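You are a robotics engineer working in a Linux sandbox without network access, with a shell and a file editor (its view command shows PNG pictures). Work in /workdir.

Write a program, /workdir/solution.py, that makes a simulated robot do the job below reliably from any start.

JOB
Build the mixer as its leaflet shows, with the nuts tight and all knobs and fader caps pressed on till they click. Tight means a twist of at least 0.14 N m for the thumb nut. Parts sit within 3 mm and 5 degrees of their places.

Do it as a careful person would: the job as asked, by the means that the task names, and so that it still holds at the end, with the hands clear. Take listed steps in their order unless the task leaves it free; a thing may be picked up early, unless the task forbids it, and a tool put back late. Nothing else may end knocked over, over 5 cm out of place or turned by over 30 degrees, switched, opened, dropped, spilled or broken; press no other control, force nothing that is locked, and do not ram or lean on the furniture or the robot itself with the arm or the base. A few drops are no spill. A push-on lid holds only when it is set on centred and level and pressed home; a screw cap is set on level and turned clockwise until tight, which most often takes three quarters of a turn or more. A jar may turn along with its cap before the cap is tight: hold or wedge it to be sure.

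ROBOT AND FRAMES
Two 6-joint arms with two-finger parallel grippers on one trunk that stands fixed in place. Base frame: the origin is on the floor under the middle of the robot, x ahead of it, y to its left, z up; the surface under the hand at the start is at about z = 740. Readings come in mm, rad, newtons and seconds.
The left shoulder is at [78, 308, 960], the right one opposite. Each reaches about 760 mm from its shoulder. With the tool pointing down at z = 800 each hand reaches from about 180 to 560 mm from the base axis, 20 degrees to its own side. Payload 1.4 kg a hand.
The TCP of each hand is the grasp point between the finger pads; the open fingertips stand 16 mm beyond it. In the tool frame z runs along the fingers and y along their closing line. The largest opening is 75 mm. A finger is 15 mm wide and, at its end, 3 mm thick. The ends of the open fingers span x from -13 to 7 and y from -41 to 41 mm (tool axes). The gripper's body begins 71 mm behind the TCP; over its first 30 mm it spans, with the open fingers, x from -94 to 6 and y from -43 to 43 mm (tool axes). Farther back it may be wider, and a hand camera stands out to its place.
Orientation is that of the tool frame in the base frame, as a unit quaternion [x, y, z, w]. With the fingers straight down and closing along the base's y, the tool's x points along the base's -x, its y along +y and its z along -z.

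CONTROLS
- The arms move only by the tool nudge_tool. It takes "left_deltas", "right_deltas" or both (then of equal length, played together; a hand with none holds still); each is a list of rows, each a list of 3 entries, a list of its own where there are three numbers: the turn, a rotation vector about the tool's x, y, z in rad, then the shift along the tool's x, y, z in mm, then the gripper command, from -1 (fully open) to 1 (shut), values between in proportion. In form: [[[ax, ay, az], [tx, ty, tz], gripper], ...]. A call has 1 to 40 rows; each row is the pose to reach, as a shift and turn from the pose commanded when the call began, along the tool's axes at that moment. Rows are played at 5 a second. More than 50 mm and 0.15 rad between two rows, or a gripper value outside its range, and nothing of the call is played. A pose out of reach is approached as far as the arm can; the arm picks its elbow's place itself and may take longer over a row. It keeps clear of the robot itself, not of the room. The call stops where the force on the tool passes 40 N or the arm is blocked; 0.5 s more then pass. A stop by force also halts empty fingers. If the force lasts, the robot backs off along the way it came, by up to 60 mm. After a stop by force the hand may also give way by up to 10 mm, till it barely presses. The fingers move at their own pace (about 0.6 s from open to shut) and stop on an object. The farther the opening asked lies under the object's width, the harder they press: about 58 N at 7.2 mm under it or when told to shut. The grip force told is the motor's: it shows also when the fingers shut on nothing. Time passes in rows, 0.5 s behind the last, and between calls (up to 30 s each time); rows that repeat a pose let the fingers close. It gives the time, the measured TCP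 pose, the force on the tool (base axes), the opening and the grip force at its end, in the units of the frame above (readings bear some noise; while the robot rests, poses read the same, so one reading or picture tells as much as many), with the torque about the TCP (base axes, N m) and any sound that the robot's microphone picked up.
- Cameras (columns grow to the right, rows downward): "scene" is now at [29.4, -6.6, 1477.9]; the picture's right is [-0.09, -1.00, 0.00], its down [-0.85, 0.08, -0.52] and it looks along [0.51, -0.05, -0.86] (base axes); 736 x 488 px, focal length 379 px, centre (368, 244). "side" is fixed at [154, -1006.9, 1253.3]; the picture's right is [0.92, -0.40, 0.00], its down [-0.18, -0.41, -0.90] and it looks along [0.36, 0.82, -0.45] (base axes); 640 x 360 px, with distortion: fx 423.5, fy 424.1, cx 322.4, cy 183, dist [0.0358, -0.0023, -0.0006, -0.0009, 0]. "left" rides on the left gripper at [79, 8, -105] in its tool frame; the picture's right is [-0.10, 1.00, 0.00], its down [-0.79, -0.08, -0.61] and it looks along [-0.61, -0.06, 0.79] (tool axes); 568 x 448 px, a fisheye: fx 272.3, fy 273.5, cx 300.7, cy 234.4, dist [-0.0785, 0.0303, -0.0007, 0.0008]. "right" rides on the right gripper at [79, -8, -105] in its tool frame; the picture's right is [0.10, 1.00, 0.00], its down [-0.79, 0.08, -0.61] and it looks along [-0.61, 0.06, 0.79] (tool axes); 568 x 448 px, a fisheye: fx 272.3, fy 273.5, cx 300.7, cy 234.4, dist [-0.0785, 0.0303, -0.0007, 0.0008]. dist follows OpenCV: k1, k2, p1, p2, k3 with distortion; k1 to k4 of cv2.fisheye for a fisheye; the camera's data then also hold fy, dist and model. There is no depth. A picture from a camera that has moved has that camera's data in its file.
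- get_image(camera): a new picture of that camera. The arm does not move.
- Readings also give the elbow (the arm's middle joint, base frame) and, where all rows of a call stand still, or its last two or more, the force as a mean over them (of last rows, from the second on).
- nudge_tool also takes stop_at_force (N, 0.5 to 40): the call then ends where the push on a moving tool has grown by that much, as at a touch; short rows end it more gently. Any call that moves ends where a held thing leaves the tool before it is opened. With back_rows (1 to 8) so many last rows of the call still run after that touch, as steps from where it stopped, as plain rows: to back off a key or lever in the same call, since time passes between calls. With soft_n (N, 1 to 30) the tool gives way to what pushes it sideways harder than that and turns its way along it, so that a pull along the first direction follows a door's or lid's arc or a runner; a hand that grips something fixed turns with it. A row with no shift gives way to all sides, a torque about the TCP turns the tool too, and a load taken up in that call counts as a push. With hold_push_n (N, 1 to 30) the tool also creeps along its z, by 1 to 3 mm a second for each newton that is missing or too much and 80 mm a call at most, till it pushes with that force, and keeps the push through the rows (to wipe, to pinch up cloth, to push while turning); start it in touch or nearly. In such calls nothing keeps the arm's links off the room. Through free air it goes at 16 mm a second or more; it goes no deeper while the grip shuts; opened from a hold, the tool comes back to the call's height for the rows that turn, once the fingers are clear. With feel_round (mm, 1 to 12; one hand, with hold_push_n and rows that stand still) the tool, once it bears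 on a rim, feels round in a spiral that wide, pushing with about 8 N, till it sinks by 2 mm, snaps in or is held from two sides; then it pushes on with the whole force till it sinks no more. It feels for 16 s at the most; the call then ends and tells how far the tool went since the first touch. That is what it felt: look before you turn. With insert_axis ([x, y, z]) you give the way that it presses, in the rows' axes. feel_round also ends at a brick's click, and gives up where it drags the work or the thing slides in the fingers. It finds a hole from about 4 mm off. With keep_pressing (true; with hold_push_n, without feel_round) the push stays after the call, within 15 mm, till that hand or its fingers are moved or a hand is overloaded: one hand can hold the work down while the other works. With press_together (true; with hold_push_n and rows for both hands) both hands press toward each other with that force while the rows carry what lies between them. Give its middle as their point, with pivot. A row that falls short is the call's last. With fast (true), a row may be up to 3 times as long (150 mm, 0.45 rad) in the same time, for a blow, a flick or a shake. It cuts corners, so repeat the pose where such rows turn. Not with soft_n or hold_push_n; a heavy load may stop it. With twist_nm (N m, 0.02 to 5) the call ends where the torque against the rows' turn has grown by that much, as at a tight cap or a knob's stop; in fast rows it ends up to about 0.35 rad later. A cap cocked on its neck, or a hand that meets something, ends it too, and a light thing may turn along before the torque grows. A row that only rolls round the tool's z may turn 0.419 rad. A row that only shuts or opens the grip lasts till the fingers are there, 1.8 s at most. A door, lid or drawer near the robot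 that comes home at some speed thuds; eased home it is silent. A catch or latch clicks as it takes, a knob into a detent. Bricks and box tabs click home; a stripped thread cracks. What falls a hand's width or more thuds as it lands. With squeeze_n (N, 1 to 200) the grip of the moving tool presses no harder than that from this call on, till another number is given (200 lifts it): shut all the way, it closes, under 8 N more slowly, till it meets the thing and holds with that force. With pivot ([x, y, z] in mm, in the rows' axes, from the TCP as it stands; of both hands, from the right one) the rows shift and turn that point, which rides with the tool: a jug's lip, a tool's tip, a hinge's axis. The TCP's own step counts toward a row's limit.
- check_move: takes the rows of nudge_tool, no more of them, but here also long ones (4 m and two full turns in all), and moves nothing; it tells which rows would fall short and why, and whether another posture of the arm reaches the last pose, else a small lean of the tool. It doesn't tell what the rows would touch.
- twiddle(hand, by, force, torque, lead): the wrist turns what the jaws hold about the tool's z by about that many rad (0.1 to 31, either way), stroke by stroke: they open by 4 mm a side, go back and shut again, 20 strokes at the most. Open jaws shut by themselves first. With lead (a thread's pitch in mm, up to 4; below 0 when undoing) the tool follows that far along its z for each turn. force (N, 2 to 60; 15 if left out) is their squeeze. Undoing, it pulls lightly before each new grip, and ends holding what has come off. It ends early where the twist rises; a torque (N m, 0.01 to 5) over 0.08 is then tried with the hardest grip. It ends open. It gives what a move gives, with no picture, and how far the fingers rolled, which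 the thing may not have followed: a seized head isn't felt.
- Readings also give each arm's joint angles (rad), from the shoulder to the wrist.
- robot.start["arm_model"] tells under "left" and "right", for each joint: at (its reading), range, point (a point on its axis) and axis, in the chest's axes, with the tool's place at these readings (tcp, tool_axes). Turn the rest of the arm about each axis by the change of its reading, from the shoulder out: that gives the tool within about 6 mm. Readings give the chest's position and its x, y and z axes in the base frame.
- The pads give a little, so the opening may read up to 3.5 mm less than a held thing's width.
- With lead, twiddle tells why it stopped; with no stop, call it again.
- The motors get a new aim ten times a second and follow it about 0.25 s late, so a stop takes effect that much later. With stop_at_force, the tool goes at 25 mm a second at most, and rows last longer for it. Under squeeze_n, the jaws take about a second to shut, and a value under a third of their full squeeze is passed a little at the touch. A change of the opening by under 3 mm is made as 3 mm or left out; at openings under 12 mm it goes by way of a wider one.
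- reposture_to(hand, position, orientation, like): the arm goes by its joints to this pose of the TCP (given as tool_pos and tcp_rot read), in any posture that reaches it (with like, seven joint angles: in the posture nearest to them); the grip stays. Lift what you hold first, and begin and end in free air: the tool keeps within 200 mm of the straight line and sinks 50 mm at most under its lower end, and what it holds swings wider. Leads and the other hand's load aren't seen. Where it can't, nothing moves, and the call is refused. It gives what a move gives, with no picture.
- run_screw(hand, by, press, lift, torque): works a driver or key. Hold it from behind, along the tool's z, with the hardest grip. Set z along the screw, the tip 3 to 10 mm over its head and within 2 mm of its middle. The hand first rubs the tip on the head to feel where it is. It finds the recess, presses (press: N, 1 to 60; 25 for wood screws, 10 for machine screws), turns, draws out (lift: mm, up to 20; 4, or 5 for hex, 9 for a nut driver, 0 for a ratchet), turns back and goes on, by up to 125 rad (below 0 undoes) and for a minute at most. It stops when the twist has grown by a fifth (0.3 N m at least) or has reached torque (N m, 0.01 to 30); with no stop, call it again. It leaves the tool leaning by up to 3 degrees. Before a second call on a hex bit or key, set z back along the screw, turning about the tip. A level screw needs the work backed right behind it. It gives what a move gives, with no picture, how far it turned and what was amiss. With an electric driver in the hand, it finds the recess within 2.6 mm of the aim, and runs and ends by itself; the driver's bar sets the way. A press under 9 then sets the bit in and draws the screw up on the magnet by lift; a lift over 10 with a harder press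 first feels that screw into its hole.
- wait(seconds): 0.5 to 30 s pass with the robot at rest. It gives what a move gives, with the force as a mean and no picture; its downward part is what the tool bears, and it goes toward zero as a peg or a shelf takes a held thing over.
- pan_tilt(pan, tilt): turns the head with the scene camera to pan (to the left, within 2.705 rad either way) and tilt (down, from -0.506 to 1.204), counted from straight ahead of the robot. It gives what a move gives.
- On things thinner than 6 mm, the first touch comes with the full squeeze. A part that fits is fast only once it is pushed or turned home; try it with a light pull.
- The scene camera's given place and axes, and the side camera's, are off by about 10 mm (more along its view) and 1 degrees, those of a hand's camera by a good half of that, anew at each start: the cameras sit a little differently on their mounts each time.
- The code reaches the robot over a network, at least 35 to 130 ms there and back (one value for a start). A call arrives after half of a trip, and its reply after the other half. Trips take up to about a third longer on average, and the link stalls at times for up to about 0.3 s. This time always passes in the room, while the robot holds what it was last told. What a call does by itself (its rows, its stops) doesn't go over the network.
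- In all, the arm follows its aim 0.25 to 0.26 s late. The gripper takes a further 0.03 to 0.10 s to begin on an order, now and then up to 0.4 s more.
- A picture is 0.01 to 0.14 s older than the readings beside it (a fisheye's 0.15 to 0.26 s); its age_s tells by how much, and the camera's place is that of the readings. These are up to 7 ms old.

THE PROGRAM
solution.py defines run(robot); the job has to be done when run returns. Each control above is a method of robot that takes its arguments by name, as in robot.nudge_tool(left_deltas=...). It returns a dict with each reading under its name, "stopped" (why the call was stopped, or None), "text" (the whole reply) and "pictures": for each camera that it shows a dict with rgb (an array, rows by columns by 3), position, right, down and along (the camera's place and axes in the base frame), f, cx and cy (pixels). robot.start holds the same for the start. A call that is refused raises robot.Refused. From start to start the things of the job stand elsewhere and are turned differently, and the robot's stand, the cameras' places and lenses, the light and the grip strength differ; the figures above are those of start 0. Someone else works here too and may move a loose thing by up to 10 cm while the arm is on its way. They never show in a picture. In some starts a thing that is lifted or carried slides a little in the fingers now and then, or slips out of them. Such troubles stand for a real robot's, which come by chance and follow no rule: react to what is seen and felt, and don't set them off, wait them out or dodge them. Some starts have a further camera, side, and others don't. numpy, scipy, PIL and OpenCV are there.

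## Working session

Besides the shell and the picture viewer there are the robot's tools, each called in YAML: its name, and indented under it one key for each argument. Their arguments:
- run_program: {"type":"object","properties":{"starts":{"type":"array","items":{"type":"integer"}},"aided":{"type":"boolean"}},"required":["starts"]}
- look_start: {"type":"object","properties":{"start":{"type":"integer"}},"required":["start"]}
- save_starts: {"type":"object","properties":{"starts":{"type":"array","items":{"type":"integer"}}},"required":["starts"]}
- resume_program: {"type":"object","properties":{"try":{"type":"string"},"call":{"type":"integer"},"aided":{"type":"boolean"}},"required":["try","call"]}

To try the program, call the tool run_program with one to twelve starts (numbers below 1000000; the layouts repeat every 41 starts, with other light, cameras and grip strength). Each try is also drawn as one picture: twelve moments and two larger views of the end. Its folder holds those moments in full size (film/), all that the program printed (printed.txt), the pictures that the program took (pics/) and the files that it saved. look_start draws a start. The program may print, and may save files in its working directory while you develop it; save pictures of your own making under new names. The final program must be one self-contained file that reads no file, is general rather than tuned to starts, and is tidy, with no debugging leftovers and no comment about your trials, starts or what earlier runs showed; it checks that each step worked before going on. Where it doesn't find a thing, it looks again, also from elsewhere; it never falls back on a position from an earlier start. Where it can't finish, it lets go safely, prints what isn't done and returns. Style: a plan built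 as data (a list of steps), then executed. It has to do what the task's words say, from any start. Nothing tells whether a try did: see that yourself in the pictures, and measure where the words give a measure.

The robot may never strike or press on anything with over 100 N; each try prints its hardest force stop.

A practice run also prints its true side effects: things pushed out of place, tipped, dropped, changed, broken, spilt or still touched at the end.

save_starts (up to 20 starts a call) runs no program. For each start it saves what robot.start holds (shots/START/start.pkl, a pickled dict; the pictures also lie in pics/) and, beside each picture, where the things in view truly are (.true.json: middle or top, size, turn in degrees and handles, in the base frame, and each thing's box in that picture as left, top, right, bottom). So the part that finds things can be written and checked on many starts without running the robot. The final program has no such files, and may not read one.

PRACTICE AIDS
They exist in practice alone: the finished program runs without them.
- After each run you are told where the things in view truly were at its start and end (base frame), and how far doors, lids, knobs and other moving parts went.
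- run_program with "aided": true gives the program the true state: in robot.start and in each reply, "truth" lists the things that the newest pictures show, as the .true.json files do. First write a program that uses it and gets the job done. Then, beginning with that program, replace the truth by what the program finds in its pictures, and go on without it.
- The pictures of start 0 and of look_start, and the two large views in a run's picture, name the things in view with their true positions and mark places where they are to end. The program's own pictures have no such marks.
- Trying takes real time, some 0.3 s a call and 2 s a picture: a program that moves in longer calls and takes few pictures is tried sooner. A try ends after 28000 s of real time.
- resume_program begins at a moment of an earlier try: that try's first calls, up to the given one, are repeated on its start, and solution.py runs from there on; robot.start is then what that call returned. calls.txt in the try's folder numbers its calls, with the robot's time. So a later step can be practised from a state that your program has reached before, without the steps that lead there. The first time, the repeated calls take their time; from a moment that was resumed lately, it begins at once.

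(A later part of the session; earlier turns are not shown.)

```bash
cd /workdir && cat src/g_planning.py
```

```text
# ---------------------------------------------------------------- choosing grips, places and ways

TILTS = np.arange(0, 53, 4) * DEG
STEEPEST_FIT = 33 * DEG  # a hand that leans more cannot see whether a part is over its pin
FACING = -90 * DEG  # the mixer's yaw when its faders are nearest to the robot
CASE_BERTH, PLATE_BERTH = 31.0, 20.0  # a part that stands nearer to one of them cannot be taken
OVER_PARTS, OVER_CASE = 45.0, 104.0  # heights at which the faceplate is carried
WIDTHS = {"nut": (19,), "red": (17,), "blue": (17,), "yellow": (17,), "black": (28,), "cap": (24, 13)}
CARD_WIDTHS = {False: (6, 13), True: (0.4, 4)}  # what the fingers read on a channel card and on the main card
FINGER_HEIGHTS = {"nut": 2.8, "cap": 3.5}  # of the fingertips over a part's foot; knobs are held higher


def turned(angles):
    return np.array([pose(about_z(angle)) for angle in angles])


def pinch(tilt, height=0.0):
    """The tool pose that leans towards +x with its fingertips over the origin, their lowest corner at height."""
    ahead = 6 * max(0, np.tan(tilt - 20 * DEG))
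    return hand_pose((ahead, 0, height + 6 * abs(np.sin(tilt))), 0, tilt) @ shift(-1.2, 0, -16)


def hand_points(opening):
    """Points on the outside of the fingers, the gripper's body and its camera, in the tool's frame."""
    zs, *columns = np.array(FINGER)[::-1].T
    points = []
    for z, s in itertools.product((16, 10, 3, -5, -14, -24, -35, -48, -60), SIGNS):
        x0, x1, _, thickness = (np.interp(z, zs, column) for column in columns)
        margin = 0.14 * max(0, -14 - z)
        xs = np.linspace(x0 - margin, x1 + margin, 3 if z > -20 else 5)
        points += [(x, s * (opening / 2 + y), z) for x in xs for y in (0, thickness + margin)]
    points += itertools.product(np.linspace(-97, 9, 7), np.linspace(-46, 46, 7), [-68])
    points += itertools.product([-100], np.linspace(-46, 46, 7), (-66, -84, -102))
    points += itertools.product((-97, -62, -27, 9), (-46, -15, 15, 46), [-150])
    points += [(x, y, z) for x, z in ((66, -115), (80, -104), (93, -94), (112, -119)) for y in (-24, 0, 24)]
    return np.array(points + [(x, 0, -100) for x in (25, 40, 55)], float)


def clearance(poses, opening, relief, play=0.0):
    """How high the hand stays over a relief, for one tool pose or many. play: how far (rad) it may lean off them."""
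    local = hand_points(opening)
    points = local @ np.swapaxes(poses[..., :3, :3], -1, -2) + poses[..., None, :3, 3]
    return (points[..., 2] - TABLE - relief[cells(points)] - play * (16 - local[:, 2])).min(-1)


def awkwardness(arm, poses, lift):
    """A cost, in degrees of tilt, for tool poses that are to be left or reached from `lift` mm above."""
    margin = np.minimum(ease(poses, arm.side), ease(shift(z=lift) @ poses, arm.side))
    roll = backward(poses, arm.side)[..., 5]
    costs = 8 * (1 - np.cos(roll - arm.rig.favourite_roll)) + 40 * np.maximum(0.1 - margin, 0)
    return np.where((margin > 0) & (arm.room_aside(poses) > 35), costs, np.inf)


class Grips:
    """Every way in which an arm can hold a small part at T, by tilt, yaw and width, with its cost.

    skews: angles (degrees) at which the fingers may come at a cap's long sides; it turns square as they shut.
    """

    def __init__(self, arm, kind, T, relief, lift, skews=(0,)):
        self.arm, self.widths = arm, WIDTHS[kind]
        if kind == "cap":
            yaws = np.array([(half, half + 90 + skew) for half in (0, 180) for skew in skews])
        else:
            yaws = np.arange(0, 360, 15)[:, None]
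        askew = abs((yaws + 45) % 90 - 45) * (kind == "cap")
        pinches = np.array([pinch(tilt, FINGER_HEIGHTS.get(kind, 5.0)) for tilt in TILTS])
        self.holds = turned(yaws.ravel() * DEG).reshape(*yaws.shape, 4, 4) @ pinches[:, None, None]
        self.openings = np.add(self.widths, 12) + 0.3 * askew
        self.costs = awkwardness(arm, T @ self.holds, lift) + 7 * askew
        for opening in np.unique(self.openings):
            usable = np.isfinite(self.costs) & (self.openings == opening)
            self.costs[usable] += np.where(clearance(T @ self.holds[usable], opening, relief) > 0.5, 0, np.inf)

    def room(self):
        """For each grip on a round part, how far (rad) the hand can turn clockwise from it."""
        usable = np.isfinite(self.costs)
        steps = np.logical_and.accumulate([np.roll(usable, k, 1) for k in range(usable.shape[1])]).sum(0)
        return np.maximum(steps - 1, 0) * 2 * np.pi / usable.shape[1]


# How a part gets to another place. take, leave: the tool's poses in the frames of the two places.
Transfer = collections.namedtuple("Transfer", "cost arm take leave width opening")


def best_transfer(start, end):
    """The cheapest way to take a part with one set of grips and leave it with another."""
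    costs = start.costs.min(1) + end.costs.min(1) + TILTS[:, None] / DEG
    tilt, k = np.unravel_index(costs.argmin(), costs.shape)
    first, last = (grips.costs[tilt, :, k].argmin() for grips in (start, end))
    return Transfer(costs[tilt, k], start.arm, start.holds[tilt, first, k], end.holds[tilt, last, k],
                    start.widths[k], start.openings[first, k])


def face_holds(main):
    """Holds on a card's two faces from above, in which it can be pushed into a slot."""
    return np.array([shift(y=0 if main else -17) @ pose(about_z(90 * DEG)) @ pinch(tilt, 21.5) for tilt in TILTS[4:]])


# Holds on a fallen card. takes, leaves: the tool's poses in the card's frame before and after the fingers have shut.
Holds = collections.namedtuple("Holds", "takes leaves efforts opening widths")
# One move of a stray card. rest: where it is set down, or None if it is ready for its slot.
CardMove = collections.namedtuple("CardMove", "cost arm take leave opening widths rest")


def rail_holds():
    """Holds across the rail at either end of a lying card, which turns square as the fingers shut."""
    choices = list(itertools.product((-78, 78), SIGNS, (90, 270), range(-20, 21, 10), range(-36, 53, 8)))
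    takes, leaves = (np.array([pose(rotation([0, face * 90 * DEG, 0]), (0, y, 19)) @ shift(z=-CARD_LYING)
                               @ pose(about_z((yaw + askew * skew) * DEG)) @ pinch(tilt * DEG, 0.5)
                               for y, face, yaw, skew, tilt in choices]) for askew in (1, 0))
    return Holds(takes, leaves, np.array([20 + skew ** 2 / 6 for *_, skew, _ in choices]), 56, (33, 42))


def pin_holds(main):
    """Holds on a card's shafts and lever, in which it can be stood up."""
    pins = [(y, 53) for y in shaft_rows(main)] + [(FADER_ROW, 50)] * (not main)
    tilts = (-90, -75, -60, -48, -41, 46, 52, 60, 75, 90, 105)
    choices = list(itertools.product(pins, (0, 180), range(-30, 31, 10), tilts))
    holds = np.array([shift(0, *pin) @ hand_pose((0, 0, 0), (half + skew) * DEG, tilt * DEG) @ shift(-1.2, 0, -12.5)
                      for pin, half, skew, tilt in choices])
    return Holds(holds, holds, np.array([skew ** 2 / 10 + abs(y) / 4 for (y, _), _, skew, _ in choices]), 15, (1, 10.5))


def hold_costs(arm, places, holds, opening, relief, berth=20, lift=40):
    """The cost of each hold on a fallen thing at each place; the fingertips may bear on what it lies on."""
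    poses = places[:, None] @ holds
    tilts = np.arccos(np.clip(-poses[..., 2, 2], -1, 1)) / DEG
    rows = awkwardness(arm, poses, lift) + np.where(tilts < 63, np.maximum(tilts - 40, 0), np.inf)
    relief = np.maximum(relief, cv2.dilate(relief * (relief > 35) * (relief < TALL), disc(berth)))
    for place, row in zip(places, rows):
        usable = np.isfinite(row)
        row[usable] += np.where(clearance(place @ holds[usable], opening, relief, 7 * DEG) > -2.5, 0, np.inf)
    return rows


def rim(half, step=14):
    """Points on and within the outline of a rectangle."""
    xs, ys = (np.linspace(-h, h, int(2 * h / step) + 2) for h in half)
    return np.array([(x, y, 0, 1) for x in xs for y in ys
                     if abs(x) == xs[-1] or abs(y) == ys[-1] or x in xs[::4] and y in ys[::4]])


def under(poses, half, image):
    """An image's values under a rectangle, for each of its poses."""
    return image[cells(rim(half) @ np.swapaxes(poses, -1, -2))]


def outside(poses, half, points):
    """How far points lie outside a rectangle, for each of its poses."""
    local = (np.reshape(points, (-1, 2)) - poses[..., None, :2, 3]) @ poses[..., :2, :2]
    return (abs(local) - half).max(-1)


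def glide(start, end, turn):
    """Poses along a straight way on which a thing turns evenly by an angle."""
    way = end[:3, 3] - start[:3, 3]
    parts = np.linspace(0, 1, int(max(norm(way) / 12, abs(turn) / (4 * DEG))) + 2)
    return np.array([pose(about_z(part * turn) @ start[:3, :3], start[:3, 3] + part * way) for part in parts])


def turns_between(start, end):
    short = wrap(yaw_of(end) - yaw_of(start))
    return short, short - np.copysign(2 * np.pi, short)


class Planner:
    """Works out moves on the bench's map."""

    def __init__(self, bench):
        self.bench, self.arms = bench, bench.rig.arms

    def transfer(self, part, goal, lift=25):
        """The best way for either arm to stand a part on another spot."""
        relief, skews = self.bench.obstacles([part]), range(-40, 41, 10)
        transfers = [best_transfer(Grips(arm, part.kind, part.pose, relief, 8, skews),
                                   Grips(arm, part.kind, goal, relief, lift)) for arm in self.arms]
        return min(transfers, key=lambda transfer: transfer.cost)

    def righting(self, part, wanted=0):
        """The transfer and the spot for a toppled part's next move.

        The hand leans one way to take it and the other way to leave it, which turns it by most of a quarter turn.
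        If that cannot be done where it lies, it is only moved to a handier spot.
        """
        corners, spots, relief = corners_of(part.solids), self.spots(part)[:120:10], self.bench.obstacles([part])
        middle, opening = corners[:, 2].max() / 2 * UP, np.ptp(corners, axis=0).max() + 14
        leaning = np.array([hand_pose((0, 0, 0), 0, tilt * DEG) @ shift(-1.2, 0, -14) for tilt in range(-36, 49, 6)])
        hands = turned(np.arange(0, 360, 15) * DEG)[:, None] @ leaning
        takes = shift(*middle) @ hands[::6 if part.has_sides else 1].reshape(-1, 4, 4)
        ups = leaning[:, 2, :3] @ takes[:, :3, :3].swapaxes(1, 2)  # what will point up, by take and leaving tilt
        angles = np.arccos(np.clip(ups @ rotation([0, part.lie * 90 * DEG, 0]) @ UP, -1, 1)) / DEG
        leans = np.maximum(abs(wrap(angles, 90)), part.has_sides * 90 * abs(ups[..., 1]))
        turning, options = np.where(leans < 20, leans + 3 * abs(angles - 90 * wanted), np.inf), []
        for arm in self.arms:
            taking = hold_costs(arm, part.pose[None], takes, opening, relief, 4, 8)[0]
            leaving = hold_costs(arm, np.array(spots), shift(z=7) @ hands.reshape(-1, 4, 4), opening,
                                 cv2.dilate(relief, disc(10)), 4, 25).reshape(-1, len(leaning))
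            leaving += self.bench.chance.uniform(0, 10, (len(leaving), 1))
            costs = taking[:, None] + turning + leaving.min(0)
            k, tilt = np.unravel_index(costs.argmin(), costs.shape)
            spot, yaw = divmod(leaving[:, tilt].argmin(), len(hands))
            leave = shift(z=((middle - corners) @ ups[k, tilt]).max()) @ hands[yaw, tilt]
            width = np.ptp(corners @ takes[k, :3, 1])
            options.append((Transfer(costs[k, tilt], arm, takes[k], leave, width, opening), spots[spot]))
        return min(options, key=lambda option: option[0].cost)

    def seat_grips(self, arm, seat, relief):
        """The grips with which an arm can put a part on its seat and, if it is a nut, begin to turn it."""
        grips = Grips(arm, seat.kind, self.bench.place("case") @ seat.home, relief, 30)
        if seat.kind == "nut":
            grips.costs = np.where(grips.room() > 0.7, grips.costs - 5 * np.minimum(grips.room(), 2), np.inf)
        # Looking in over a corner, the camera sees too little of the faceplate past the fingers.
        grips.costs += 60 * np.maximum(np.cross(UP, grips.holds[..., :3, 1]) @ seat.home[:3, 3] / 135 - 0.5, 0)
        grips.costs[TILTS > STEEPEST_FIT] = np.inf
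        return grips

    def fitting(self, seat):
        """The loose part that is easiest to put on a seat, and its transfer."""
        ends = [self.seat_grips(arm, seat, self.bench.obstacles()) for arm in self.arms]
        options = [(part, best_transfer(Grips(end.arm, part.kind, part.pose, self.bench.obstacles([part]), 8), end))
                   for part in self.bench.likely_parts(seat.kind) for end in ends]
        return min(options, key=lambda option: option[1].cost)

    def stroke(self, seat):
        """The arm, the hold and the angle of the clockwise stroke that runs a nut down soonest."""
        home, relief, options = self.bench.place("case") @ seat.home, self.bench.obstacles(), []
        relief[norm(GRID - home[:2, 3], axis=-1) < 16] = PLATE_TOP
        for arm in self.arms:
            grips = Grips(arm, "nut", home, relief, 30)
            for tilt, holds, room in zip(TILTS, grips.holds, grips.room()):
                options.append((min(room.max(), 4) - 2 * tilt, arm, holds[room.argmax(), 0], room.max()))
        _, arm, hold, angle = max(options, key=lambda option: option[0] + 9 * (option[3] > 0.5))
        if angle < 0.5:
            raise Trouble("there is no room to turn the nut")
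        return arm, hold, angle

    def poke(self, top):
        """The arm and the pose of shut fingers that press most squarely on a place on the mixer."""
        holds = turned(np.arange(0, 360, 15) * DEG) @ np.array([pinch(tilt) for tilt in TILTS])[:, None]
        poses = self.bench.place("case") @ top @ holds
        costs = np.array([awkwardness(arm, poses, 30) + TILTS[:, None] / DEG for arm in self.arms])
        arm, tilt, yaw = np.unravel_index(costs.argmin(), costs.shape)
        return self.arms[arm], holds[tilt, yaw]

    def rake(self, part, arms):
        """The arm and the poses with which shut fingers, laid on their side, bear on a far part and slide it in."""
        corners, relief = corners_of(part.solids), self.bench.obstacles([part])
        wide = cv2.dilate(relief, disc(14))
        choices = range(10, -9, -2), (0, 12, -12, 24, -24), range(50, 67, 2), (98, -98, 90, -90), arms
        for beyond, aside, tilt, roll, arm in itertools.product(*choices):
            start = on_table(*part.place, arm.bearing(part.place) + aside * DEG)
            far_edge = apply(inv(start) @ part.pose, corners)[:, 0].max()
            tips = hand_pose((far_edge + beyond, 0, corners[:, 2].max()), 0, tilt * DEG)
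            hold = tips @ pose(about_z(roll * DEG), (0, 0, -16))
            way = np.array([start @ shift(-back) for back in range(0, 50, 8)])
            reached = ease(way @ hold, arm.side).min() > 0
            if reached and clearance(way @ hold, 0, relief).min() > 2 and not wide[cells(way[:, :3, 3])].any():
< truncated lines 259-289 >
...= GRID[::6, ::6]
        reach = np.min([norm(places - ARM_BASE[:2] * [1, arm.side], axis=-1) for arm in self.arms], 0)
        costs = 0.5 * np.maximum(reach, 440) + 0.1 * norm(places - part.place, axis=-1) + 0.15 * inland
        costs += 0.5 * np.maximum(BODY_FRONT + 150 - places[..., 0], 0) - 2 * np.minimum(room, 42)
        good = (room > 27) & (inland > 24) & (reach > 220)
        places, costs = places[good], costs[good]
        costs = np.where(keep_clear(places), costs, np.inf)
        return [on_table(*places[k], FACING) for k in np.argsort(costs) if np.isfinite(costs[k])]

    def in_the_way(self, path, half, margin):
        near = outside(path, half, [part.place for part in self.bench.parts]).reshape(len(path), -1).min(0) < margin
        return [part for part, hit in zip(self.bench.parts, near) if hit]

    def passable(self, path, half, relief, height=0.0):
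        """Whether a thing can follow a path; the first bit of it may be as tight as its place is."""
        far = norm((path - path[0])[:, :2] @ [*half, 0, 1], axis=1) > 25
        return (under(path[far], np.add(half, 6), relief) <= height).all()

    def vacant(self, places, half, margin, relief):
        """Those of a large thing's places that are on the table and leave a margin round it."""
        free = (under(places, np.add(half, margin), relief) == 0).all(-1)
        return places[free & under(places, half, self.bench.table).all(-1)]

    def case_way(self):
        """The path on which the case gets to the handiest free place; None if it stands well enough."""
        bench, relief = self.bench, self.bench.obstacles(["case", "parts"])
        now, places = bench.place("case"), [part.place for part in bench.parts]
        goals = np.array([on_table(x, y, FACING) for x in range(410, 620, 10) for y in range(-90, 91, 10)])
        goals = self.vacant(goals, CASE_HALF, 12, relief)

        def distance(T):
            return np.maximum(T[..., 0, 3], 425) + 0.6 * abs(T[..., 1, 3])

        def overhangs(T):
            return ~under(T, np.subtract(CASE_HALF, 25), bench.table).all(-1)

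        def effort(path):
            return len(path) + 6 * len(self.in_the_way(path, CASE_HALF, CASE_BERTH)) + 2 * overhangs(path).sum()

        near = distance(now) < distance(goals).min(initial=np.inf) + (60 if bench.carded else 40)
        if near and abs(wrap(yaw_of(now) - FACING)) < 12 * DEG and not overhangs(now):
            return None
        clutter = (outside(goals, CASE_HALF, places) < CASE_BERTH).sum(-1)
        for goal in goals[np.argsort(distance(goals) + 5 * clutter)][:40]:
            turns = turns_between(now, goal)
            paths = [glide(now, goal, turns[0])] if abs(turns[0]) < 60 * DEG else []
            if not (paths and self.passable(paths[0], CASE_HALF, relief)):
                paths = []
                pivots = [goal[:3, 3] + (dx, dy, 0) for dx in (0, 25, 50, 75) for dy in (0, -30, 30, -60, 60)]
                for pivot, turn in itertools.product(pivots + [now[:3, 3]], turns):
                    if abs(turn) < 200 * DEG and pivot[0] < 525 and abs(pivot[1]) < 100:
                        first, second = (pose(T[:3, :3], pivot) for T in (now, goal))
                        legs = glide(now, first, 0), glide(first, second, turn), glide(second, goal, 0)
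                        paths.append(np.vstack(legs))
            paths = [path for path in paths if self.passable(path, CASE_HALF, relief)]
            if paths:
                return min(paths, key=effort)
        raise Trouble("there is no way for the case")

    def case_grips(self, path):
        """For each arm its tool poses along as much of the path as the two can drag the case in one go."""
        relief, beyond = self.bench.obstacles(["parts"]), self.bench.obstacles(["parts", "case"])
        closed, handles = self.bench.closed, [(x, -15, PLATE_FOOT + 18) for x in (-HANDLE_X, HANDLE_X)]
        points = handles if closed else [(x, y, PLATE_FOOT + 2.7) for x, y in STUDS]
        tracks = (path @ np.c_[points, np.ones(len(points))].T)[:, :3].transpose(2, 0, 1)
        options = []
        for arm in self.arms:
            yaws = [wrap(yaw_of(path[0]) - FACING, np.pi)] if closed else np.array([0, -15, -30]) * arm.side * DEG
            holds = (turned(yaws) @ np.array([pinch(tilt) for tilt in TILTS])[:, None]).reshape(-1, 4, 4)
            options.append([])
            for track in tracks:
                poses = np.array([shift(*point) for point in track]) @ holds[:, None]
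                usable = np.isfinite(awkwardness(arm, poses[:, 0], 25))
                usable &= closed | (clearance(poses[:, 0], 22, relief) > 0)
                usable = usable[:, None] & (ease(poses, arm.side) > 0) & (clearance(poses, 22, beyond) > 0)
                usable = np.logical_and.accumulate(usable, 1).sum(1)
                best = (usable * holds[:, 2, 2] ** 2).argmax()
                options[-1].append(poses[best, :usable[best]])
        pairs = []
        for left, right in itertools.permutations(range(len(points)), 2):
            span = tracks[left] - tracks[right]
            apart = np.logical_and.accumulate((span[:, 1] > 110) & (norm(span, axis=1) > 200)).sum()
            count = min(apart, len(options[0][left]), len(options[1][right]))
            pairs.append((count, norm(span[0]) - max(tracks[left, 0, 0], tracks[right, 0, 0]), left, right))
        count, _, left, right = max(pairs)
        if count < min(3, len(path)):
            raise Trouble("the case is out of reach")
        return dict(zip(self.arms, (options[0][left][:count], options[1][right][:count])))

    def card_grip(self, main, start, end):
        """The arm and the hold with which a card gets from one place to another."""
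        holds = face_holds(main)
        costs = np.array([awkwardness(arm, start @ holds, 65) + awkwardness(arm, end @ holds, 65) + TILTS[4:] / DEG
                          for arm in self.arms])
        if not np.isfinite(costs).any():
            raise Trouble("the card is out of reach")
        arm, hold = np.unravel_index(costs.argmin(), costs.shape)
        return self.arms[arm], holds[hold]

    def card_rests(self, arm, relief):
        """The poses in which a card can stand on the table near an arm, or lie there on either face."""
        stands = np.array([on_table(x, y * arm.side, yaw * DEG)
                           for x in range(340, 700, 40) for y in range(-20, 700, 40) for yaw in range(0, 360, 20)])
        room = cv2.distanceTransform(((relief == 0) & self.bench.table).astype(np.uint8), cv2.DIST_L2, 5) * CELL
        stands = stands[under(stands, (5, 55), room).min(-1) > 42]
        lying = [stands @ pose(rotation([0, -s * 90 * DEG, 0]), (30 * s, 0, CARD_LYING)) for s in SIGNS]
        return np.vstack([stands, *lying])

    def rest_for_card(self, arm):
        """A free place on the table where a hand can leave the card that it holds."""
        relief = self.bench.obstacles()
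        rests = self.card_rests(arm, relief)
        costs = hold_costs(arm, rests, inv(arm.load.pose)[None], arm.opening + 12, relief)[:, 0]
        if not np.isfinite(costs).any():
            raise Trouble("there is no room to put the card down")
        return rests[(costs + self.bench.chance.uniform(0, 5, len(costs))).argmin()]

    def stray_leg(self, end):
        """A stray card's next move on its way to `end`.

        A fallen card is taken by a pin and stood on its foot; if that cannot be done there, it is laid elsewhere first.
        """
        bench, relief, main, moves = self.bench, self.bench.obstacles(["card"]), self.bench.main_is_out, []
        now, faces, pins = bench.stray[None], face_holds(main), pin_holds(main)
        for arm in self.arms:
            finish, rests = awkwardness(arm, end @ faces, 65) + TILTS[4:] / DEG, self.card_rests(arm, relief)
            direct = hold_costs(arm, now, faces, 22, relief, 4, 55)[0] + finish
            moves.append(CardMove(direct.min(), arm, *[faces[direct.argmin()]] * 2, 22, CARD_WIDTHS[main], None))
            if np.isfinite(direct.min()) or len(rests) == 0:
                continue
            standing, by_rest = rests[:, 2, 2:3] > 0.5, hold_costs(arm, rests, faces, 26, relief, lift=55) + finish
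            holding = hold_costs(arm, rests, pins.takes, pins.opening, relief) + (0.5 + standing) * pins.efforts
            by_rest = by_rest.min(1)
            for _ in range(2):
                by_rest = np.minimum(by_rest, (holding + (holding + by_rest[:, None]).min(0)).min(1) + 150)
            for holds in (pins, rail_holds()):
                taking = hold_costs(arm, now, holds.takes, holds.opening, relief, 4)[0]
                usable = np.nonzero(np.isfinite(taking))[0]
                leaving = hold_costs(arm, rests, holds.leaves[usable], holds.opening, relief) + by_rest[:, None]
                for k, costs in zip(usable, (leaving + (1 + standing) * holds.efforts[usable]).T):
                    moves.append(CardMove(taking[k] + costs.min() + bench.chance.uniform(150, 170), arm, holds.takes[k],
                                          holds.leaves[k], holds.opening, holds.widths, rests[costs.argmin()]))
        return min(moves, key=lambda move: move.cost)

    def card_slide(self):
        """The arm, its pose on a stray card and the shifts by which shut fingers slide that card to a handier place."""
        bench, card, relief = self.bench, self.bench.stray, self.bench.obstacles(["card"])
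        points = apply(card, [(0, y, z) for y in range(-80, 81, 8) for z in (0, 19, 38, 55)])
        headings = turned(np.arange(0, 360, 15) * DEG)
        ways = np.array([[shift(*T[:3, 0] * part * length) for part in np.linspace(0, 1, 9)]
                         for T in headings for length in (40, 70, 100)])
        swept = cells(points + ways[..., None, :3, 3])
        met = relief[swept] > np.maximum(cv2.dilate(relief, disc(CELL))[cells(points)], points[:, 2] - TABLE - 4)
        taking = [(hold_costs(arm, ways[:, -1] @ card, holds.takes, holds.opening, relief) + holds.efforts).min(1)
                  for arm in self.arms for holds in (pin_holds(bench.main_is_out), rail_holds())]
        costs = np.minimum(np.min(taking, 0), 150) + 10 * met.sum((1, 2)) - 0.4 * norm(ways[:, -1, :3, 3], axis=1)
        costs += bench.chance.uniform(0, 20, len(ways))
        costs[(relief[swept] == TALL).any((1, 2)) | ~bench.table[swept].all((1, 2))] = np.inf
        leaning = (headings[:, None] @ np.array([pinch(tilt, 2) for tilt in TILTS])).reshape(-1, 4, 4)
        hands = np.vstack([shift(*apply(card, (0, y, 20))) @ leaning for y in (0, -55, 55)])
        efforts = 40 * hands[:, 2, 2] + np.repeat((0, 40, 40), len(leaning))
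        for way in ways[np.argsort(costs)[:(costs < 600).sum()]]:
            sliding = np.array([hold_costs(arm, way[::4], hands, 0, relief, 4, 25).max(0) for arm in self.arms])
            if np.isfinite(sliding).any():
                arm, hand = np.unravel_index((sliding + efforts).argmin(), sliding.shape)
                return self.arms[arm], inv(card) @ hands[hand], way
        raise Trouble("no hand can get at the card where it lies")

    def plate_leg(self, arm):
        """The plate's next move: the hold, the path over the table and the height at which it is followed."""
        bench = self.bench
        lying, seat, flat = bench.place("plate"), bench.place("case") @ shift(z=PLATE_FOOT), bench.propped is None
        now = on_table(*lying[:2, 3], yaw_of(lying))
        ends = list(itertools.product((-HANDLE_X, HANDLE_X), SIGNS))
        lifts = np.array([shift(x, 32 * s) @ pose(about_z(-s * 90 * DEG)) @ pinch(tilt, 5)
                          for x, s in ends for tilt in TILTS[:11]])
        drags = np.array([shift(x, 22 * s, HANDLE_Z) @ pose(rotation([0, lean * DEG, 0]) @ about_z(-s * 90 * DEG))
                          @ hand_pose((0, 0, 0), 0, tilt) @ shift(0, 0, -5)
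                          for x, s in ends for lean in range(-50, 51, 10) for tilt in (*TILTS[::2], TILTS[-1])])
        relief, around_it = bench.obstacles(["plate", "parts"]), bench.obstacles(["plate"])
        lifts_now, drags_now = (awkwardness(arm, lying @ holds, lift) + np.arccos(-holds[:, 2, 2]) / DEG / 2
                                + np.where(clearance(lying @ holds, 28, around_it) > 0, 0, np.inf)
                                for holds, lift in ((lifts, 45), (drags, 5)))
        onto_case = np.where(lifts[:, 0, 3] * arm.side < 0, awkwardness(arm, seat @ lifts, 45), np.inf)
        direct = lifts_now + onto_case
        handy = lifts[np.argsort(direct)[:np.isfinite(direct).sum() * flat]]
        for hold, turn in itertools.product(handy, turns_between(now, seat)):
            path = glide(now, bench.place("case"), turn)
            reached = (ease(shift(z=45) @ path @ hold, arm.side) > 0).all()
            if reached and self.passable(path, PLATE_HALF, relief, OVER_CASE):
                return hold, path, OVER_CASE
        goals = np.array([on_table(x, y * arm.side, yaw * DEG)
                          for x in range(360, 700, 30) for y in range(210, 540, 30) for yaw in range(0, 360, 15)])
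        goals = self.vacant(goals, PLATE_HALF, 18, relief)
        clutter = (outside(goals, PLATE_HALF, [part.place for part in bench.parts]) < 28).sum(-1)
        holding = awkwardness(arm, goals[:, None] @ lifts, 70) + np.arccos(-lifts[:, 2, 2]) / DEG / 2
        by_hold = onto_case
        for _ in range(4):
            by_goal = (holding + by_hold).min(1) + (60 if flat else 600) * clutter + 100
            by_hold = np.minimum(by_hold, (holding + by_goal[:, None]).min(0))
        by_goal += norm(goals[:, :2, 3] - now[:2, 3], axis=1) / 10
        drags, drags_now = (values[np.isfinite(drags_now) & flat] for values in (drags, drags_now))
        dragging = awkwardness(arm, goals[:, None] @ drags, 5) + drags_now + 60
        costs = np.hstack([holding + lifts_now, dragging]) + by_goal[:, None]
        legs, holds = [], np.vstack([lifts, drags])
        for goal, hold in zip(*np.unravel_index(np.argsort(costs, axis=None)[:3000], costs.shape)):
            if not np.isfinite(costs[goal, hold]) or legs and costs[goal, hold] > min(legs)[0]:
                break
            height = (OVER_PARTS if flat else OVER_CASE) if hold < len(lifts) else 0.0
            for turn in turns_between(now, goals[goal]):
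                path = glide(now, goals[goal], turn)
                reached = (ease(shift(z=min(height, OVER_PARTS)) @ path @ holds[hold], arm.side) > 0).all()
                if reached and self.passable(path, PLATE_HALF, relief, 0 if flat else height):
                    swept = 60 * len(self.in_the_way(path, PLATE_HALF, PLATE_BERTH)) + abs(turn) / DEG / 3
                    legs.append((costs[goal, hold] + (0 if height else swept), len(legs), holds[hold], path, height))
        if not legs:
            raise Trouble("there is no way to bring the faceplate within reach")
        return min(legs)[2:]
```

```bash
cd /workdir && cat src/h_work.py
```

```text
# ---------------------------------------------------------------- handling the large things

class Handling:
    """Takes, carries and sets down things, always by what the hand's camera shows just before."""

    def __init__(self, robot):
        self.rig = Rig(robot)
        self.bench = Bench(self.rig)
        self.planner = Planner(self.bench)
        self.wary = False  # something has gone wrong, so that parts may have been knocked over
        self.fumbles = 0  # vain tries to take a stray card where it now lies
        for arm in self.rig.arms:
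            arm.find_fingers(Picture(robot.start["pictures"][arm.name]))

    def park(self, arm):
        goal = outlook(arm, *PARKING)
        if norm(gap_between(arm.pose, goal)[3:]) > 40:
            arm.travel(goal)

    def carry(self, arm, goal):
        arm.follow(self.planner.low_way(arm, goal), step=20)

    def hover(self, arm, thing, place, height, within=1.0, width=None):
        """Brings a hand, or what it holds, over a place on a large thing; gives the thing's pose as seen from there."""
        def over(T, height):
            return backed(T @ place @ (inv(arm.load.pose) if arm.load else np.eye(4)), height)

        if arm.load and arm.load.kind in PART_MODELS:
            self.carry(arm, arm.within_reach(over(self.bench.place(thing), height + 10)))
        else:
            arm.travel(arm.raised(over(self.bench.place(thing), 0)), width)
        for _ in range(6):
            view = View(arm)
            seen = self.bench.sight(view, thing)
            if arm.load:
                self.refit(view, thing, seen, arm.load.pose)
            goal = over(seen, height)
            miss = gap_between(arm.pose, goal)
            if norm(miss[3:]) < within + 1 and norm(miss[:3]) < (4 if thing == "card" else 1.5) * DEG:
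                return seen
            if ease(goal, arm.side) < -0.15:
                raise Trouble(f"the {thing} is out of reach")
            if norm(miss[3:5]) > 12:
                arm.travel(goal)
            arm.settle(goal, within, 1 * DEG, 3, known=norm(miss[3:5]) > 12)
        raise Trouble(f"the hand does not come to rest over the {thing}")

    def refit(self, view, thing, seen, guess):
        """Measures how a card or part sits in the fingers. A part's height is taken from the guess."""
        arm, load = view.arm, view.arm.load
        spread = (0.05, 0.01, 0.01, 1, 4, 4) if load.kind == "card" else (0.01, 0.01, 0.02, 3, 3, 0.2)
        behind = [view.fingers, (self.bench.model(thing) + GROUND, inv(view.camera) @ seen)]
        fits = []
        for y, z in itertools.product((0, -6, 6), (0, -7, -14, 7)) if load.kind == "card" else [(0, 0)]:
            fits.append(Fit(view.picture, load.solids, arm.tool_in_camera @ guess @ shift(0, y, z), spread, behind,
                            reaches=(8, 5, 3, 2, 2), spacing=2.0))
            if fits[-1].quality > 0.54:
                break
        fit = max(fits, key=lambda fit: fit.quality)
        load.pose = inv(arm.tool_in_camera) @ fit.pose if fit.quality > 0.42 else guess

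    def close_on(self, arm, load):
        arm.grip(0)
        if not load.least < arm.opening < load.most:
            raise Trouble(f"the fingers missed the {load.kind}")
        arm.load = load

    def let_go(self, arm, width, height=CRUISE):
        arm.relax()
        arm.load = None
        arm.grip(width)
        arm.rise(height)

    def look_for(self, arm, part, goal, width):
        """Brings a loose part's pose up to date from over a hand's goal, or else from beside it."""
        bench, before = self.bench, part.pose
        plain = pose(about_z(arm.bearing(part.place)), before[:3, 3]) @ hand_pose((-40, 0, 95), 0, 30 * DEG)
        for look in (shift(z=45) @ goal, shift(-20, 50, 85) @ goal, shift(-20, -50, 85) @ goal, plain):
            arm.travel(arm.within_reach(look), width)
            view = View(arm)
            if part.on_mixer:
                on_case = inv(bench.place("case")) @ part.pose
                part.pose = levelled(bench.sight(view, "case") @ on_case)
            else:
                bench.notice(view)
            fit = view.find_part(part)
            if fit:
                found = view.grounded(view.camera @ fit.pose, part.pose[2, 3])
                yaw = wrap(yaw_of(found) - yaw_of(before), np.pi) if part.has_sides else 0.0
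                part.pose = pose(about_z(yaw_of(before) + yaw), found[:3, 3])
                return
        raise Trouble(f"the {part.kind} part is not where it was")

    def examine(self, part):
        """Looks at a part on the table from three sides, and notes how it lies."""
        arm, views, relief = self.rig.left if part.place[1] > 0 else self.rig.right, [], self.bench.obstacles()
        self.park(self.rig.other(arm))
        for turn in (-50, 50, 0):
            for height in range(45, 130, 12):
                place = on_table(*part.place, arm.bearing(part.place) + turn * DEG)
                post = arm.within_reach(place @ pinch(28 * DEG, height))
                if clearance(post, 30, cv2.dilate(relief * (relief < TALL), disc(10))) > 10:
                    break
            arm.travel(post, 30)
            views.append(View(arm))
            self.bench.notice(views[-1])
        found = how_it_lies(part, views)
        if found.lie or part.lie:
            part.kind, part.pose, part.lie = found.kind, found.pose, found.lie

    def stand_up(self, part):
        """Stands a part on its foot, by quarter turns, if it has fallen over; says whether it had."""
        for moves in range(8):
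            self.examine(part)
            if part.lie == 0:
                return moves > 0
            transfer, spot = self.planner.righting(part)
            if not np.isfinite(transfer.cost):
                self.draw_in(part)
                return True
            self.take(part, transfer)
            part = self.set_down(transfer.arm, spot)
        raise Trouble(f"the {part.kind} part cannot be stood up")

    def pick(self, part, transfer):
        """Takes a part that stands on the table or the faceplate."""
        if self.wary and not part.on_mixer and self.stand_up(part):
            raise Trouble(f"the {part.kind} part had fallen over")
        self.take(part, transfer)

    def take(self, part, transfer):
        arm = transfer.arm
        self.park(self.rig.other(arm))
        self.look_for(arm, part, part.pose @ transfer.take, transfer.opening)
        over = arm.within_reach(shift(z=17) @ part.pose @ transfer.take)
        arm.move(arm.raised(over, arm.pose[2, 3] - TABLE), over)
        arm.settle(over, 1.5, 1.5 * DEG, 3, known=True)
        arm.lower(part.pose @ transfer.take)
        widths = transfer.width - 4.5, transfer.width + 3
        self.close_on(arm, Load(part.kind, PART_MODELS[part.kind], transfer.leave, *widths))
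        self.bench.parts.remove(part)

    def set_down(self, arm, spot):
        """Stands the part in a hand on the table or the faceplate, if the spot is still free."""
        goal, kind = spot @ inv(arm.load.pose), arm.load.kind
        over = arm.within_reach(shift(z=34) @ goal)
        self.carry(arm, over)
        arm.settle(over, 2, 1 * DEG, 3, known=True)
        if any(norm(part.pose[:3, 3] - spot[:3, 3]) < 28 for part in self.bench.notice(View(arm))):
            raise Trouble(f"the spot for the {kind} part is taken")
        arm.lower(shift(z=7) @ goal)
        arm.move(shift(z=-3) @ goal, step=3)
        self.let_go(arm, arm.opening + 14)
        self.bench.parts.append(Part(kind, spot))
        return self.bench.parts[-1]

    def draw_in(self, part):
        """Slides a part that no hand can take closer to the robot."""
        arm, poses = self.planner.rake(part, self.rig.arms)
        self.park(self.rig.other(arm))
        self.look_for(arm, part, poses[0], 0)
        arm, poses = self.planner.rake(part, [arm])
        arm.travel(arm.within_reach(shift(z=25) @ poses[0]))
        self.slide(arm, poses)

    def slide(self, arm, poses):
        """Bears on a thing with shut fingers, draws it along and looks where it has got to."""
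        arm.settle(shift(z=10) @ poses[0], 2, 1 * DEG, 4)
        for depth in range(6, 26, 3):  # so far out the arm is soft, and this is a light push
            arm.move(shift(z=-depth) @ poses[0], step=3, rest=3)
            sunk = gap_between(arm.pose, poses[0])[5]
            if sunk > 7 or depth - sunk > 14:
                break
        arm.move(*shift(z=-depth) @ poses, step=5, rest=2)
        self.let_go(arm, 0)
        self.park(arm)
        self.bench.survey()

    def clear(self, path, half, berth):
        """Moves the loose parts away that a large thing's path would come nearer to than berth."""
        for _ in range(24):
            options = []
            for part in self.planner.in_the_way(path, half, berth):
                spots = self.planner.spots(part, lambda places: outside(path, half, places).min(0) > berth + 14)
                transfers = ((self.planner.transfer(part, spot, 8), spot) for spot in spots[:120:3])
                options += itertools.islice(((t, spot, part) for t, spot in transfers if np.isfinite(t.cost)), 1)
                if options:
                    break
            if not options:
                return
            transfer, spot, part = options[0]
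            self.pick(part, transfer)
            self.set_down(transfer.arm, spot)

    def place_case(self):
        """Draws the case within easy reach of both hands, its faders' side towards the robot."""
        for _ in range(8):
            path = self.planner.case_way()
            if path is None:
                return
            self.clear(path, CASE_HALF, CASE_BERTH)
            self.drag_case(path)
        raise Trouble("the case does not get to its place")

    def drag_case(self, path):
        tracks, arms = self.planner.case_grips(path), self.rig.arms
        self.rig.move({arm: [arm.raised(arm.pose), arm.raised(tracks[arm][0])] for arm in arms}, 22)
        for arm in arms:
            hold = inv(path[0]) @ tracks[arm][0]
            goal = self.hover(arm, "case", hold, 14, 1.5) @ hold
            if norm(gap_between(goal, tracks[arm][0])[3:]) > 20:
                raise Trouble("the case has been moved")
            arm.lower(goal)
            tracks[arm] = shift(*gap_between(tracks[arm][0], goal)[3:] + 5 * UP) @ tracks[arm]
        self.rig.play({arm: [arm.aim] * 3 for arm in arms}, 0, squeeze_n=200)
        if not all(1.5 < arm.opening < 12 for arm in arms):
            raise Trouble("the fingers missed the case")
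        stopped = self.rig.drag(tracks)
        self.rig.move({arm: [shift(z=tracks[arm][0, 2, 3] - 5 - arm.pose[2, 3]) @ arm.pose] for arm in arms}, step=5)
        self.rig.play({arm: [arm.aim] * 3 for arm in arms}, 22)
        reached = norm(tracks[arms[0]][:, :3, 3] - arms[0].pose[:3, 3], axis=1).argmin()
        self.rig.move({arm: [arm.within_reach(shift(z=22) @ arm.pose), arm.raised(arm.pose)] for arm in arms}, step=20)
        self.rig.calibration.put("case", path[reached])
        for arm in arms:
            self.bench.sight(View(arm), "case")
        if stopped:
            raise Trouble("the case stuck on its way")

    def fit_card(self, column):
        """Moves a card from the rack, or from wherever it has fallen, into its slot in the case."""
        bench, seat = self.bench, shift(COLUMNS[column], 0, CASE_FLOOR)
        if column in bench.carded:
            return self.check_card(self.rig.left, column)
        self.place_case()
        end = bench.place("case") @ seat
        arm = self.draw_card(column == 3, end) if bench.stray is None else self.recover_card(end)
        self.slide_in(arm, seat)
        bench.carded.add(column)
        self.check_card(arm, column)

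    def draw_card(self, main, end):
        """Takes the next card out of the rack; gives the arm that holds it."""
        bench = self.bench
        slot = MAIN_SLOT if main else min(bench.racked - {MAIN_SLOT})
        start = shift(RACK_SLOTS[slot], 0, RACK_FLOOR)
        arm, hold = self.planner.card_grip(main, bench.place("rack") @ start, end)
        self.park(self.rig.other(arm))
        goal = self.hover(arm, "rack", start @ hold, 44, width=26) @ start @ hold
        arm.lower(goal)
        self.close_on(arm, Load("card", card_model(main), hold, *CARD_WIDTHS[main]))
        bench.racked.remove(slot)
        self.lift_card(arm, goal)
        return arm

    def lift_card(self, arm, goal):
        arm.move(shift(z=30) @ goal, arm.within_reach(shift(z=65) @ goal), step=12)

    def recover_card(self, end):
        """Takes up a stray card, in several moves if need be, until an arm holds it by its faces; gives that arm."""
        for _ in range(8):
            cost, arm, take, leave, opening, widths, rest = self.planner.stray_leg(end)
            if self.fumbles > 1 or not np.isfinite(cost):
                self.slide_card()
                continue
            self.fumbles += 1
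            self.park(self.rig.other(arm))
            goal = self.hover(arm, "card", take, 44 if rest is None else 25, 2.0, opening) @ take
            arm.lower(goal)
            self.close_on(arm, Load("card", card_model(self.bench.main_is_out), leave, *widths))
            self.bench.stray, self.fumbles = None, 0
            self.lift_card(arm, goal)
            if rest is None:
                return arm
            self.rest_card(arm, rest)
        raise Trouble("the card cannot be stood up")

    def slide_card(self):
        self.fumbles = 0
        arm, hold, way = self.planner.card_slide()
        self.park(self.rig.other(arm))
        self.slide(arm, way @ self.hover(arm, "card", hold, 25, 2.0, 0) @ hold)

    def rest_card(self, arm, rest):
        """Stands or lays the card in a hand on the table."""
        load = arm.load
        arm.follow(arm.way_to(shift(z=25) @ rest @ inv(load.pose), 170))
        for _ in range(2):
            arm.settle(shift(z=25) @ rest @ inv(load.pose), 2, 0.7 * DEG, 4)
            view = View(arm)
            fit = locate(view.picture, stray_model(self.bench.main_is_out), view.held[0][1],
                         (0.05, 0.05, 0.05, 3, 3, 3), [view.fingers, (GROUND, inv(view.camera) @ on_table(0, 0))], 15)
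            if fit.quality > 0.8 * FAIR_FIT["card"]:
                load.pose = inv(arm.tool_in_camera) @ fit.pose
        goal = rest @ inv(load.pose)
        arm.lower(shift(z=6) @ goal)
        arm.move(shift(z=-3) @ goal, step=3)
        self.let_go(arm, arm.opening + 12)
        self.bench.stray = rest

    def slide_in(self, arm, seat):
        """Lowers the card in a hand into a slot of the case, presses it home and lets go."""
        for _ in range(4):
            goal = self.hover(arm, "case", seat, 42, 0.8) @ seat @ inv(arm.load.pose)
            arm.move(goal, step=5)
            if gap_between(goal, arm.pose)[5] < 8:
                arm.move(shift(z=-10) @ goal, step=3, rest=2)
                if gap_between(goal, arm.pose)[5] < 2.5:
                    return self.let_go(arm, 26)
            arm.relax()
            arm.move(arm.within_reach(shift(z=62) @ goal), step=12)
        raise Trouble("the card does not go into its slot")

    def look_at_case(self, arm, anew=False):
        """A view of the case from over it, and the case's pose in that camera's frame."""
        case = self.bench.place("case")
        if anew or outside(case, CASE_HALF, arm.pose[:2, 3])[0] > 25:
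            self.park(self.rig.other(arm))
            post = case @ hand_pose((-20 * arm.side, -20, 150), (90 - 30 * arm.side) * DEG, 8 * DEG)
            arm.travel(arm.within_reach(post))
        view = View(arm)
        return view, inv(view.camera) @ self.bench.sight(view, "case")

    def check_card(self, arm, column):
        view, case = self.look_at_case(arm)
        seat = case @ shift(COLUMNS[column], 0, CASE_FLOOR)
        others = self.bench.model("case", without=column)
        fit = Fit(view.picture, card_model(column == 3), seat, (0.02, 0.03, 0.02, 3, 3, 3),
                  [view.fingers, (others, case)], reaches=(6, 4, 2.5, 2), spacing=2.5)
        if fit.quality < 0.45 or norm(untwist(inv(seat) @ fit.pose)[3:]) > 4:
            self.bench.carded.remove(column)
            raise Trouble("the card does not sit in its slot")

    def fit_plate(self):
        """Brings the faceplate within reach, in several moves if need be, and lays it on the case."""
        bench, arm = self.bench, None
        for _ in range(7):
            if bench.closed:
                return self.check_plate(self.rig.left if arm is None else self.rig.other(arm))
            flat = bench.propped is None
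            if flat:
                self.place_case()
            arm = self.rig.left if bench.place("plate")[1, 3] > bench.place("case")[1, 3] else self.rig.right
            hold, path, height = self.planner.plate_leg(arm)
            if flat and height == OVER_CASE:
                self.lay_plate(arm, hold, path)
            else:
                self.clear(path[-1:] if height else path, PLATE_HALF, PLATE_BERTH)
                self.park(self.rig.other(arm))
                self.take_plate(arm, hold, path[0], height)
                self.carry_plate(arm, path, height)
                self.leave_plate(arm, path[-1])
                if not flat:
                    bench.survey()
        raise Trouble("the faceplate does not get onto the case")

    def take_plate(self, arm, hold, expected, height):
        seen = self.hover(arm, "plate", hold, 36, 1.5, 28)
        if norm(gap_between(seen, expected)[3:5]) > 20:
            raise Trouble("the faceplate has been moved")
        arm.lower(seen @ hold)
        self.close_on(arm, Load("plate", plate_model(), hold, 3, 14))
        self.bench.propped = None
        if height:
            arm.move(arm.within_reach(shift(z=OVER_PARTS) @ seen @ hold), step=10)
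            view = View(arm)
            fit = locate(view.picture, plate_model(), view.held[0][1], (0.1, 0.1, 0.1, 10, 10, 10), [view.fingers], 25)
            held = inv(arm.tool_in_camera) @ fit.pose
            if fit.quality < 0.6 or (arm.pose @ held)[2, 3] < TABLE + 15:
                raise Trouble("the faceplate does not hang in the fingers")
            arm.load.pose = held

    def carry_plate(self, arm, path, height):
        goals = [arm.within_reach(shift(z=height) @ T @ inv(arm.load.pose)) for T in path]
        if height:
            arm.settle(goals[0], 5, 1 * DEG, 3)
        if arm.move(*goals, step=20, rest=3)["stopped"] if height else self.rig.drag({arm: goals}):
            raise Trouble("the faceplate met something")

    def leave_plate(self, arm, place):
        arm.move(shift(z=-3) @ place @ inv(arm.load.pose), step=6, rest=2)
        self.rig.calibration.put("plate", arm.pose @ arm.load.pose)
        self.let_go(arm, 28)
        self.bench.sight(View(arm), "plate")

    def lay_plate(self, arm, hold, path):
        """One hand lays the faceplate over the shafts and studs while the other one's camera watches."""
        bench, watcher = self.bench, self.rig.other(arm)
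        self.park(arm)
        post = bench.place("case") @ hand_pose((-120 * watcher.side, -40, 178), 90 * DEG, 20 * DEG)
        watcher.travel(watcher.within_reach(post), FULL_OPENING)
        self.take_plate(arm, hold, path[0], OVER_CASE)
        case = bench.sight(View(watcher), "case")
        if norm(gap_between(case, path[-1])[3:5]) > 20:
            raise Trouble("the case has been moved")
        self.carry_plate(arm, path, OVER_CASE)

        def watch():
            view = View(watcher)
            guess = inv(view.camera) @ arm.pose @ arm.load.pose
            fit = locate(view.picture, plate_model(), guess, LOOSE, [view.fingers], 25)
            if fit.quality < 0.55:
                raise Trouble("the faceplate is not to be seen over the case")
            arm.load.pose = inv(arm.pose) @ view.camera @ fit.pose
            return inv(case) @ view.camera @ fit.pose

        def goal(height):
            return case @ shift(z=height) @ inv(arm.load.pose)

        corners = np.array([(x, y, 0) for x, y in STUDS])
        watch()
        for _ in range(3):
            for _ in range(5):
                arm.settle(goal(SHAFT_TOP + 5), 0.6, 0.3 * DEG, 4)
                off = apply(watch(), corners) - corners - (SHAFT_TOP + 5) * UP
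                if norm(off[:, :2], axis=1).max() < 1.1 and abs(off[:, 2]).max() < 3:
                    break
            for height in (STUD_TOP + 3, PLATE_FOOT + 4, PLATE_FOOT - 5):
                arm.move(goal(height), step=3, rest=2)
                if apply(watch(), corners)[:, 2].max() > max(height + 7, PLATE_FOOT + 3):
                    break
            else:
                self.let_go(arm, 28)
                bench.closed = True
                return
            arm.move(goal(SHAFT_TOP + 10), step=5)
            watch()
        raise Trouble("the faceplate does not go over the shafts")

    def check_plate(self, arm):
        view, case = self.look_at_case(arm)
        seat = case @ shift(z=PLATE_FOOT)
        fit = Fit(view.picture, plate_model(), seat, LOOSE, [view.fingers])
        if fit.quality < 0.6 or norm(untwist(inv(seat) @ fit.pose)[3:]) > 3:
            raise Trouble("the faceplate does not lie flat on the case")
```

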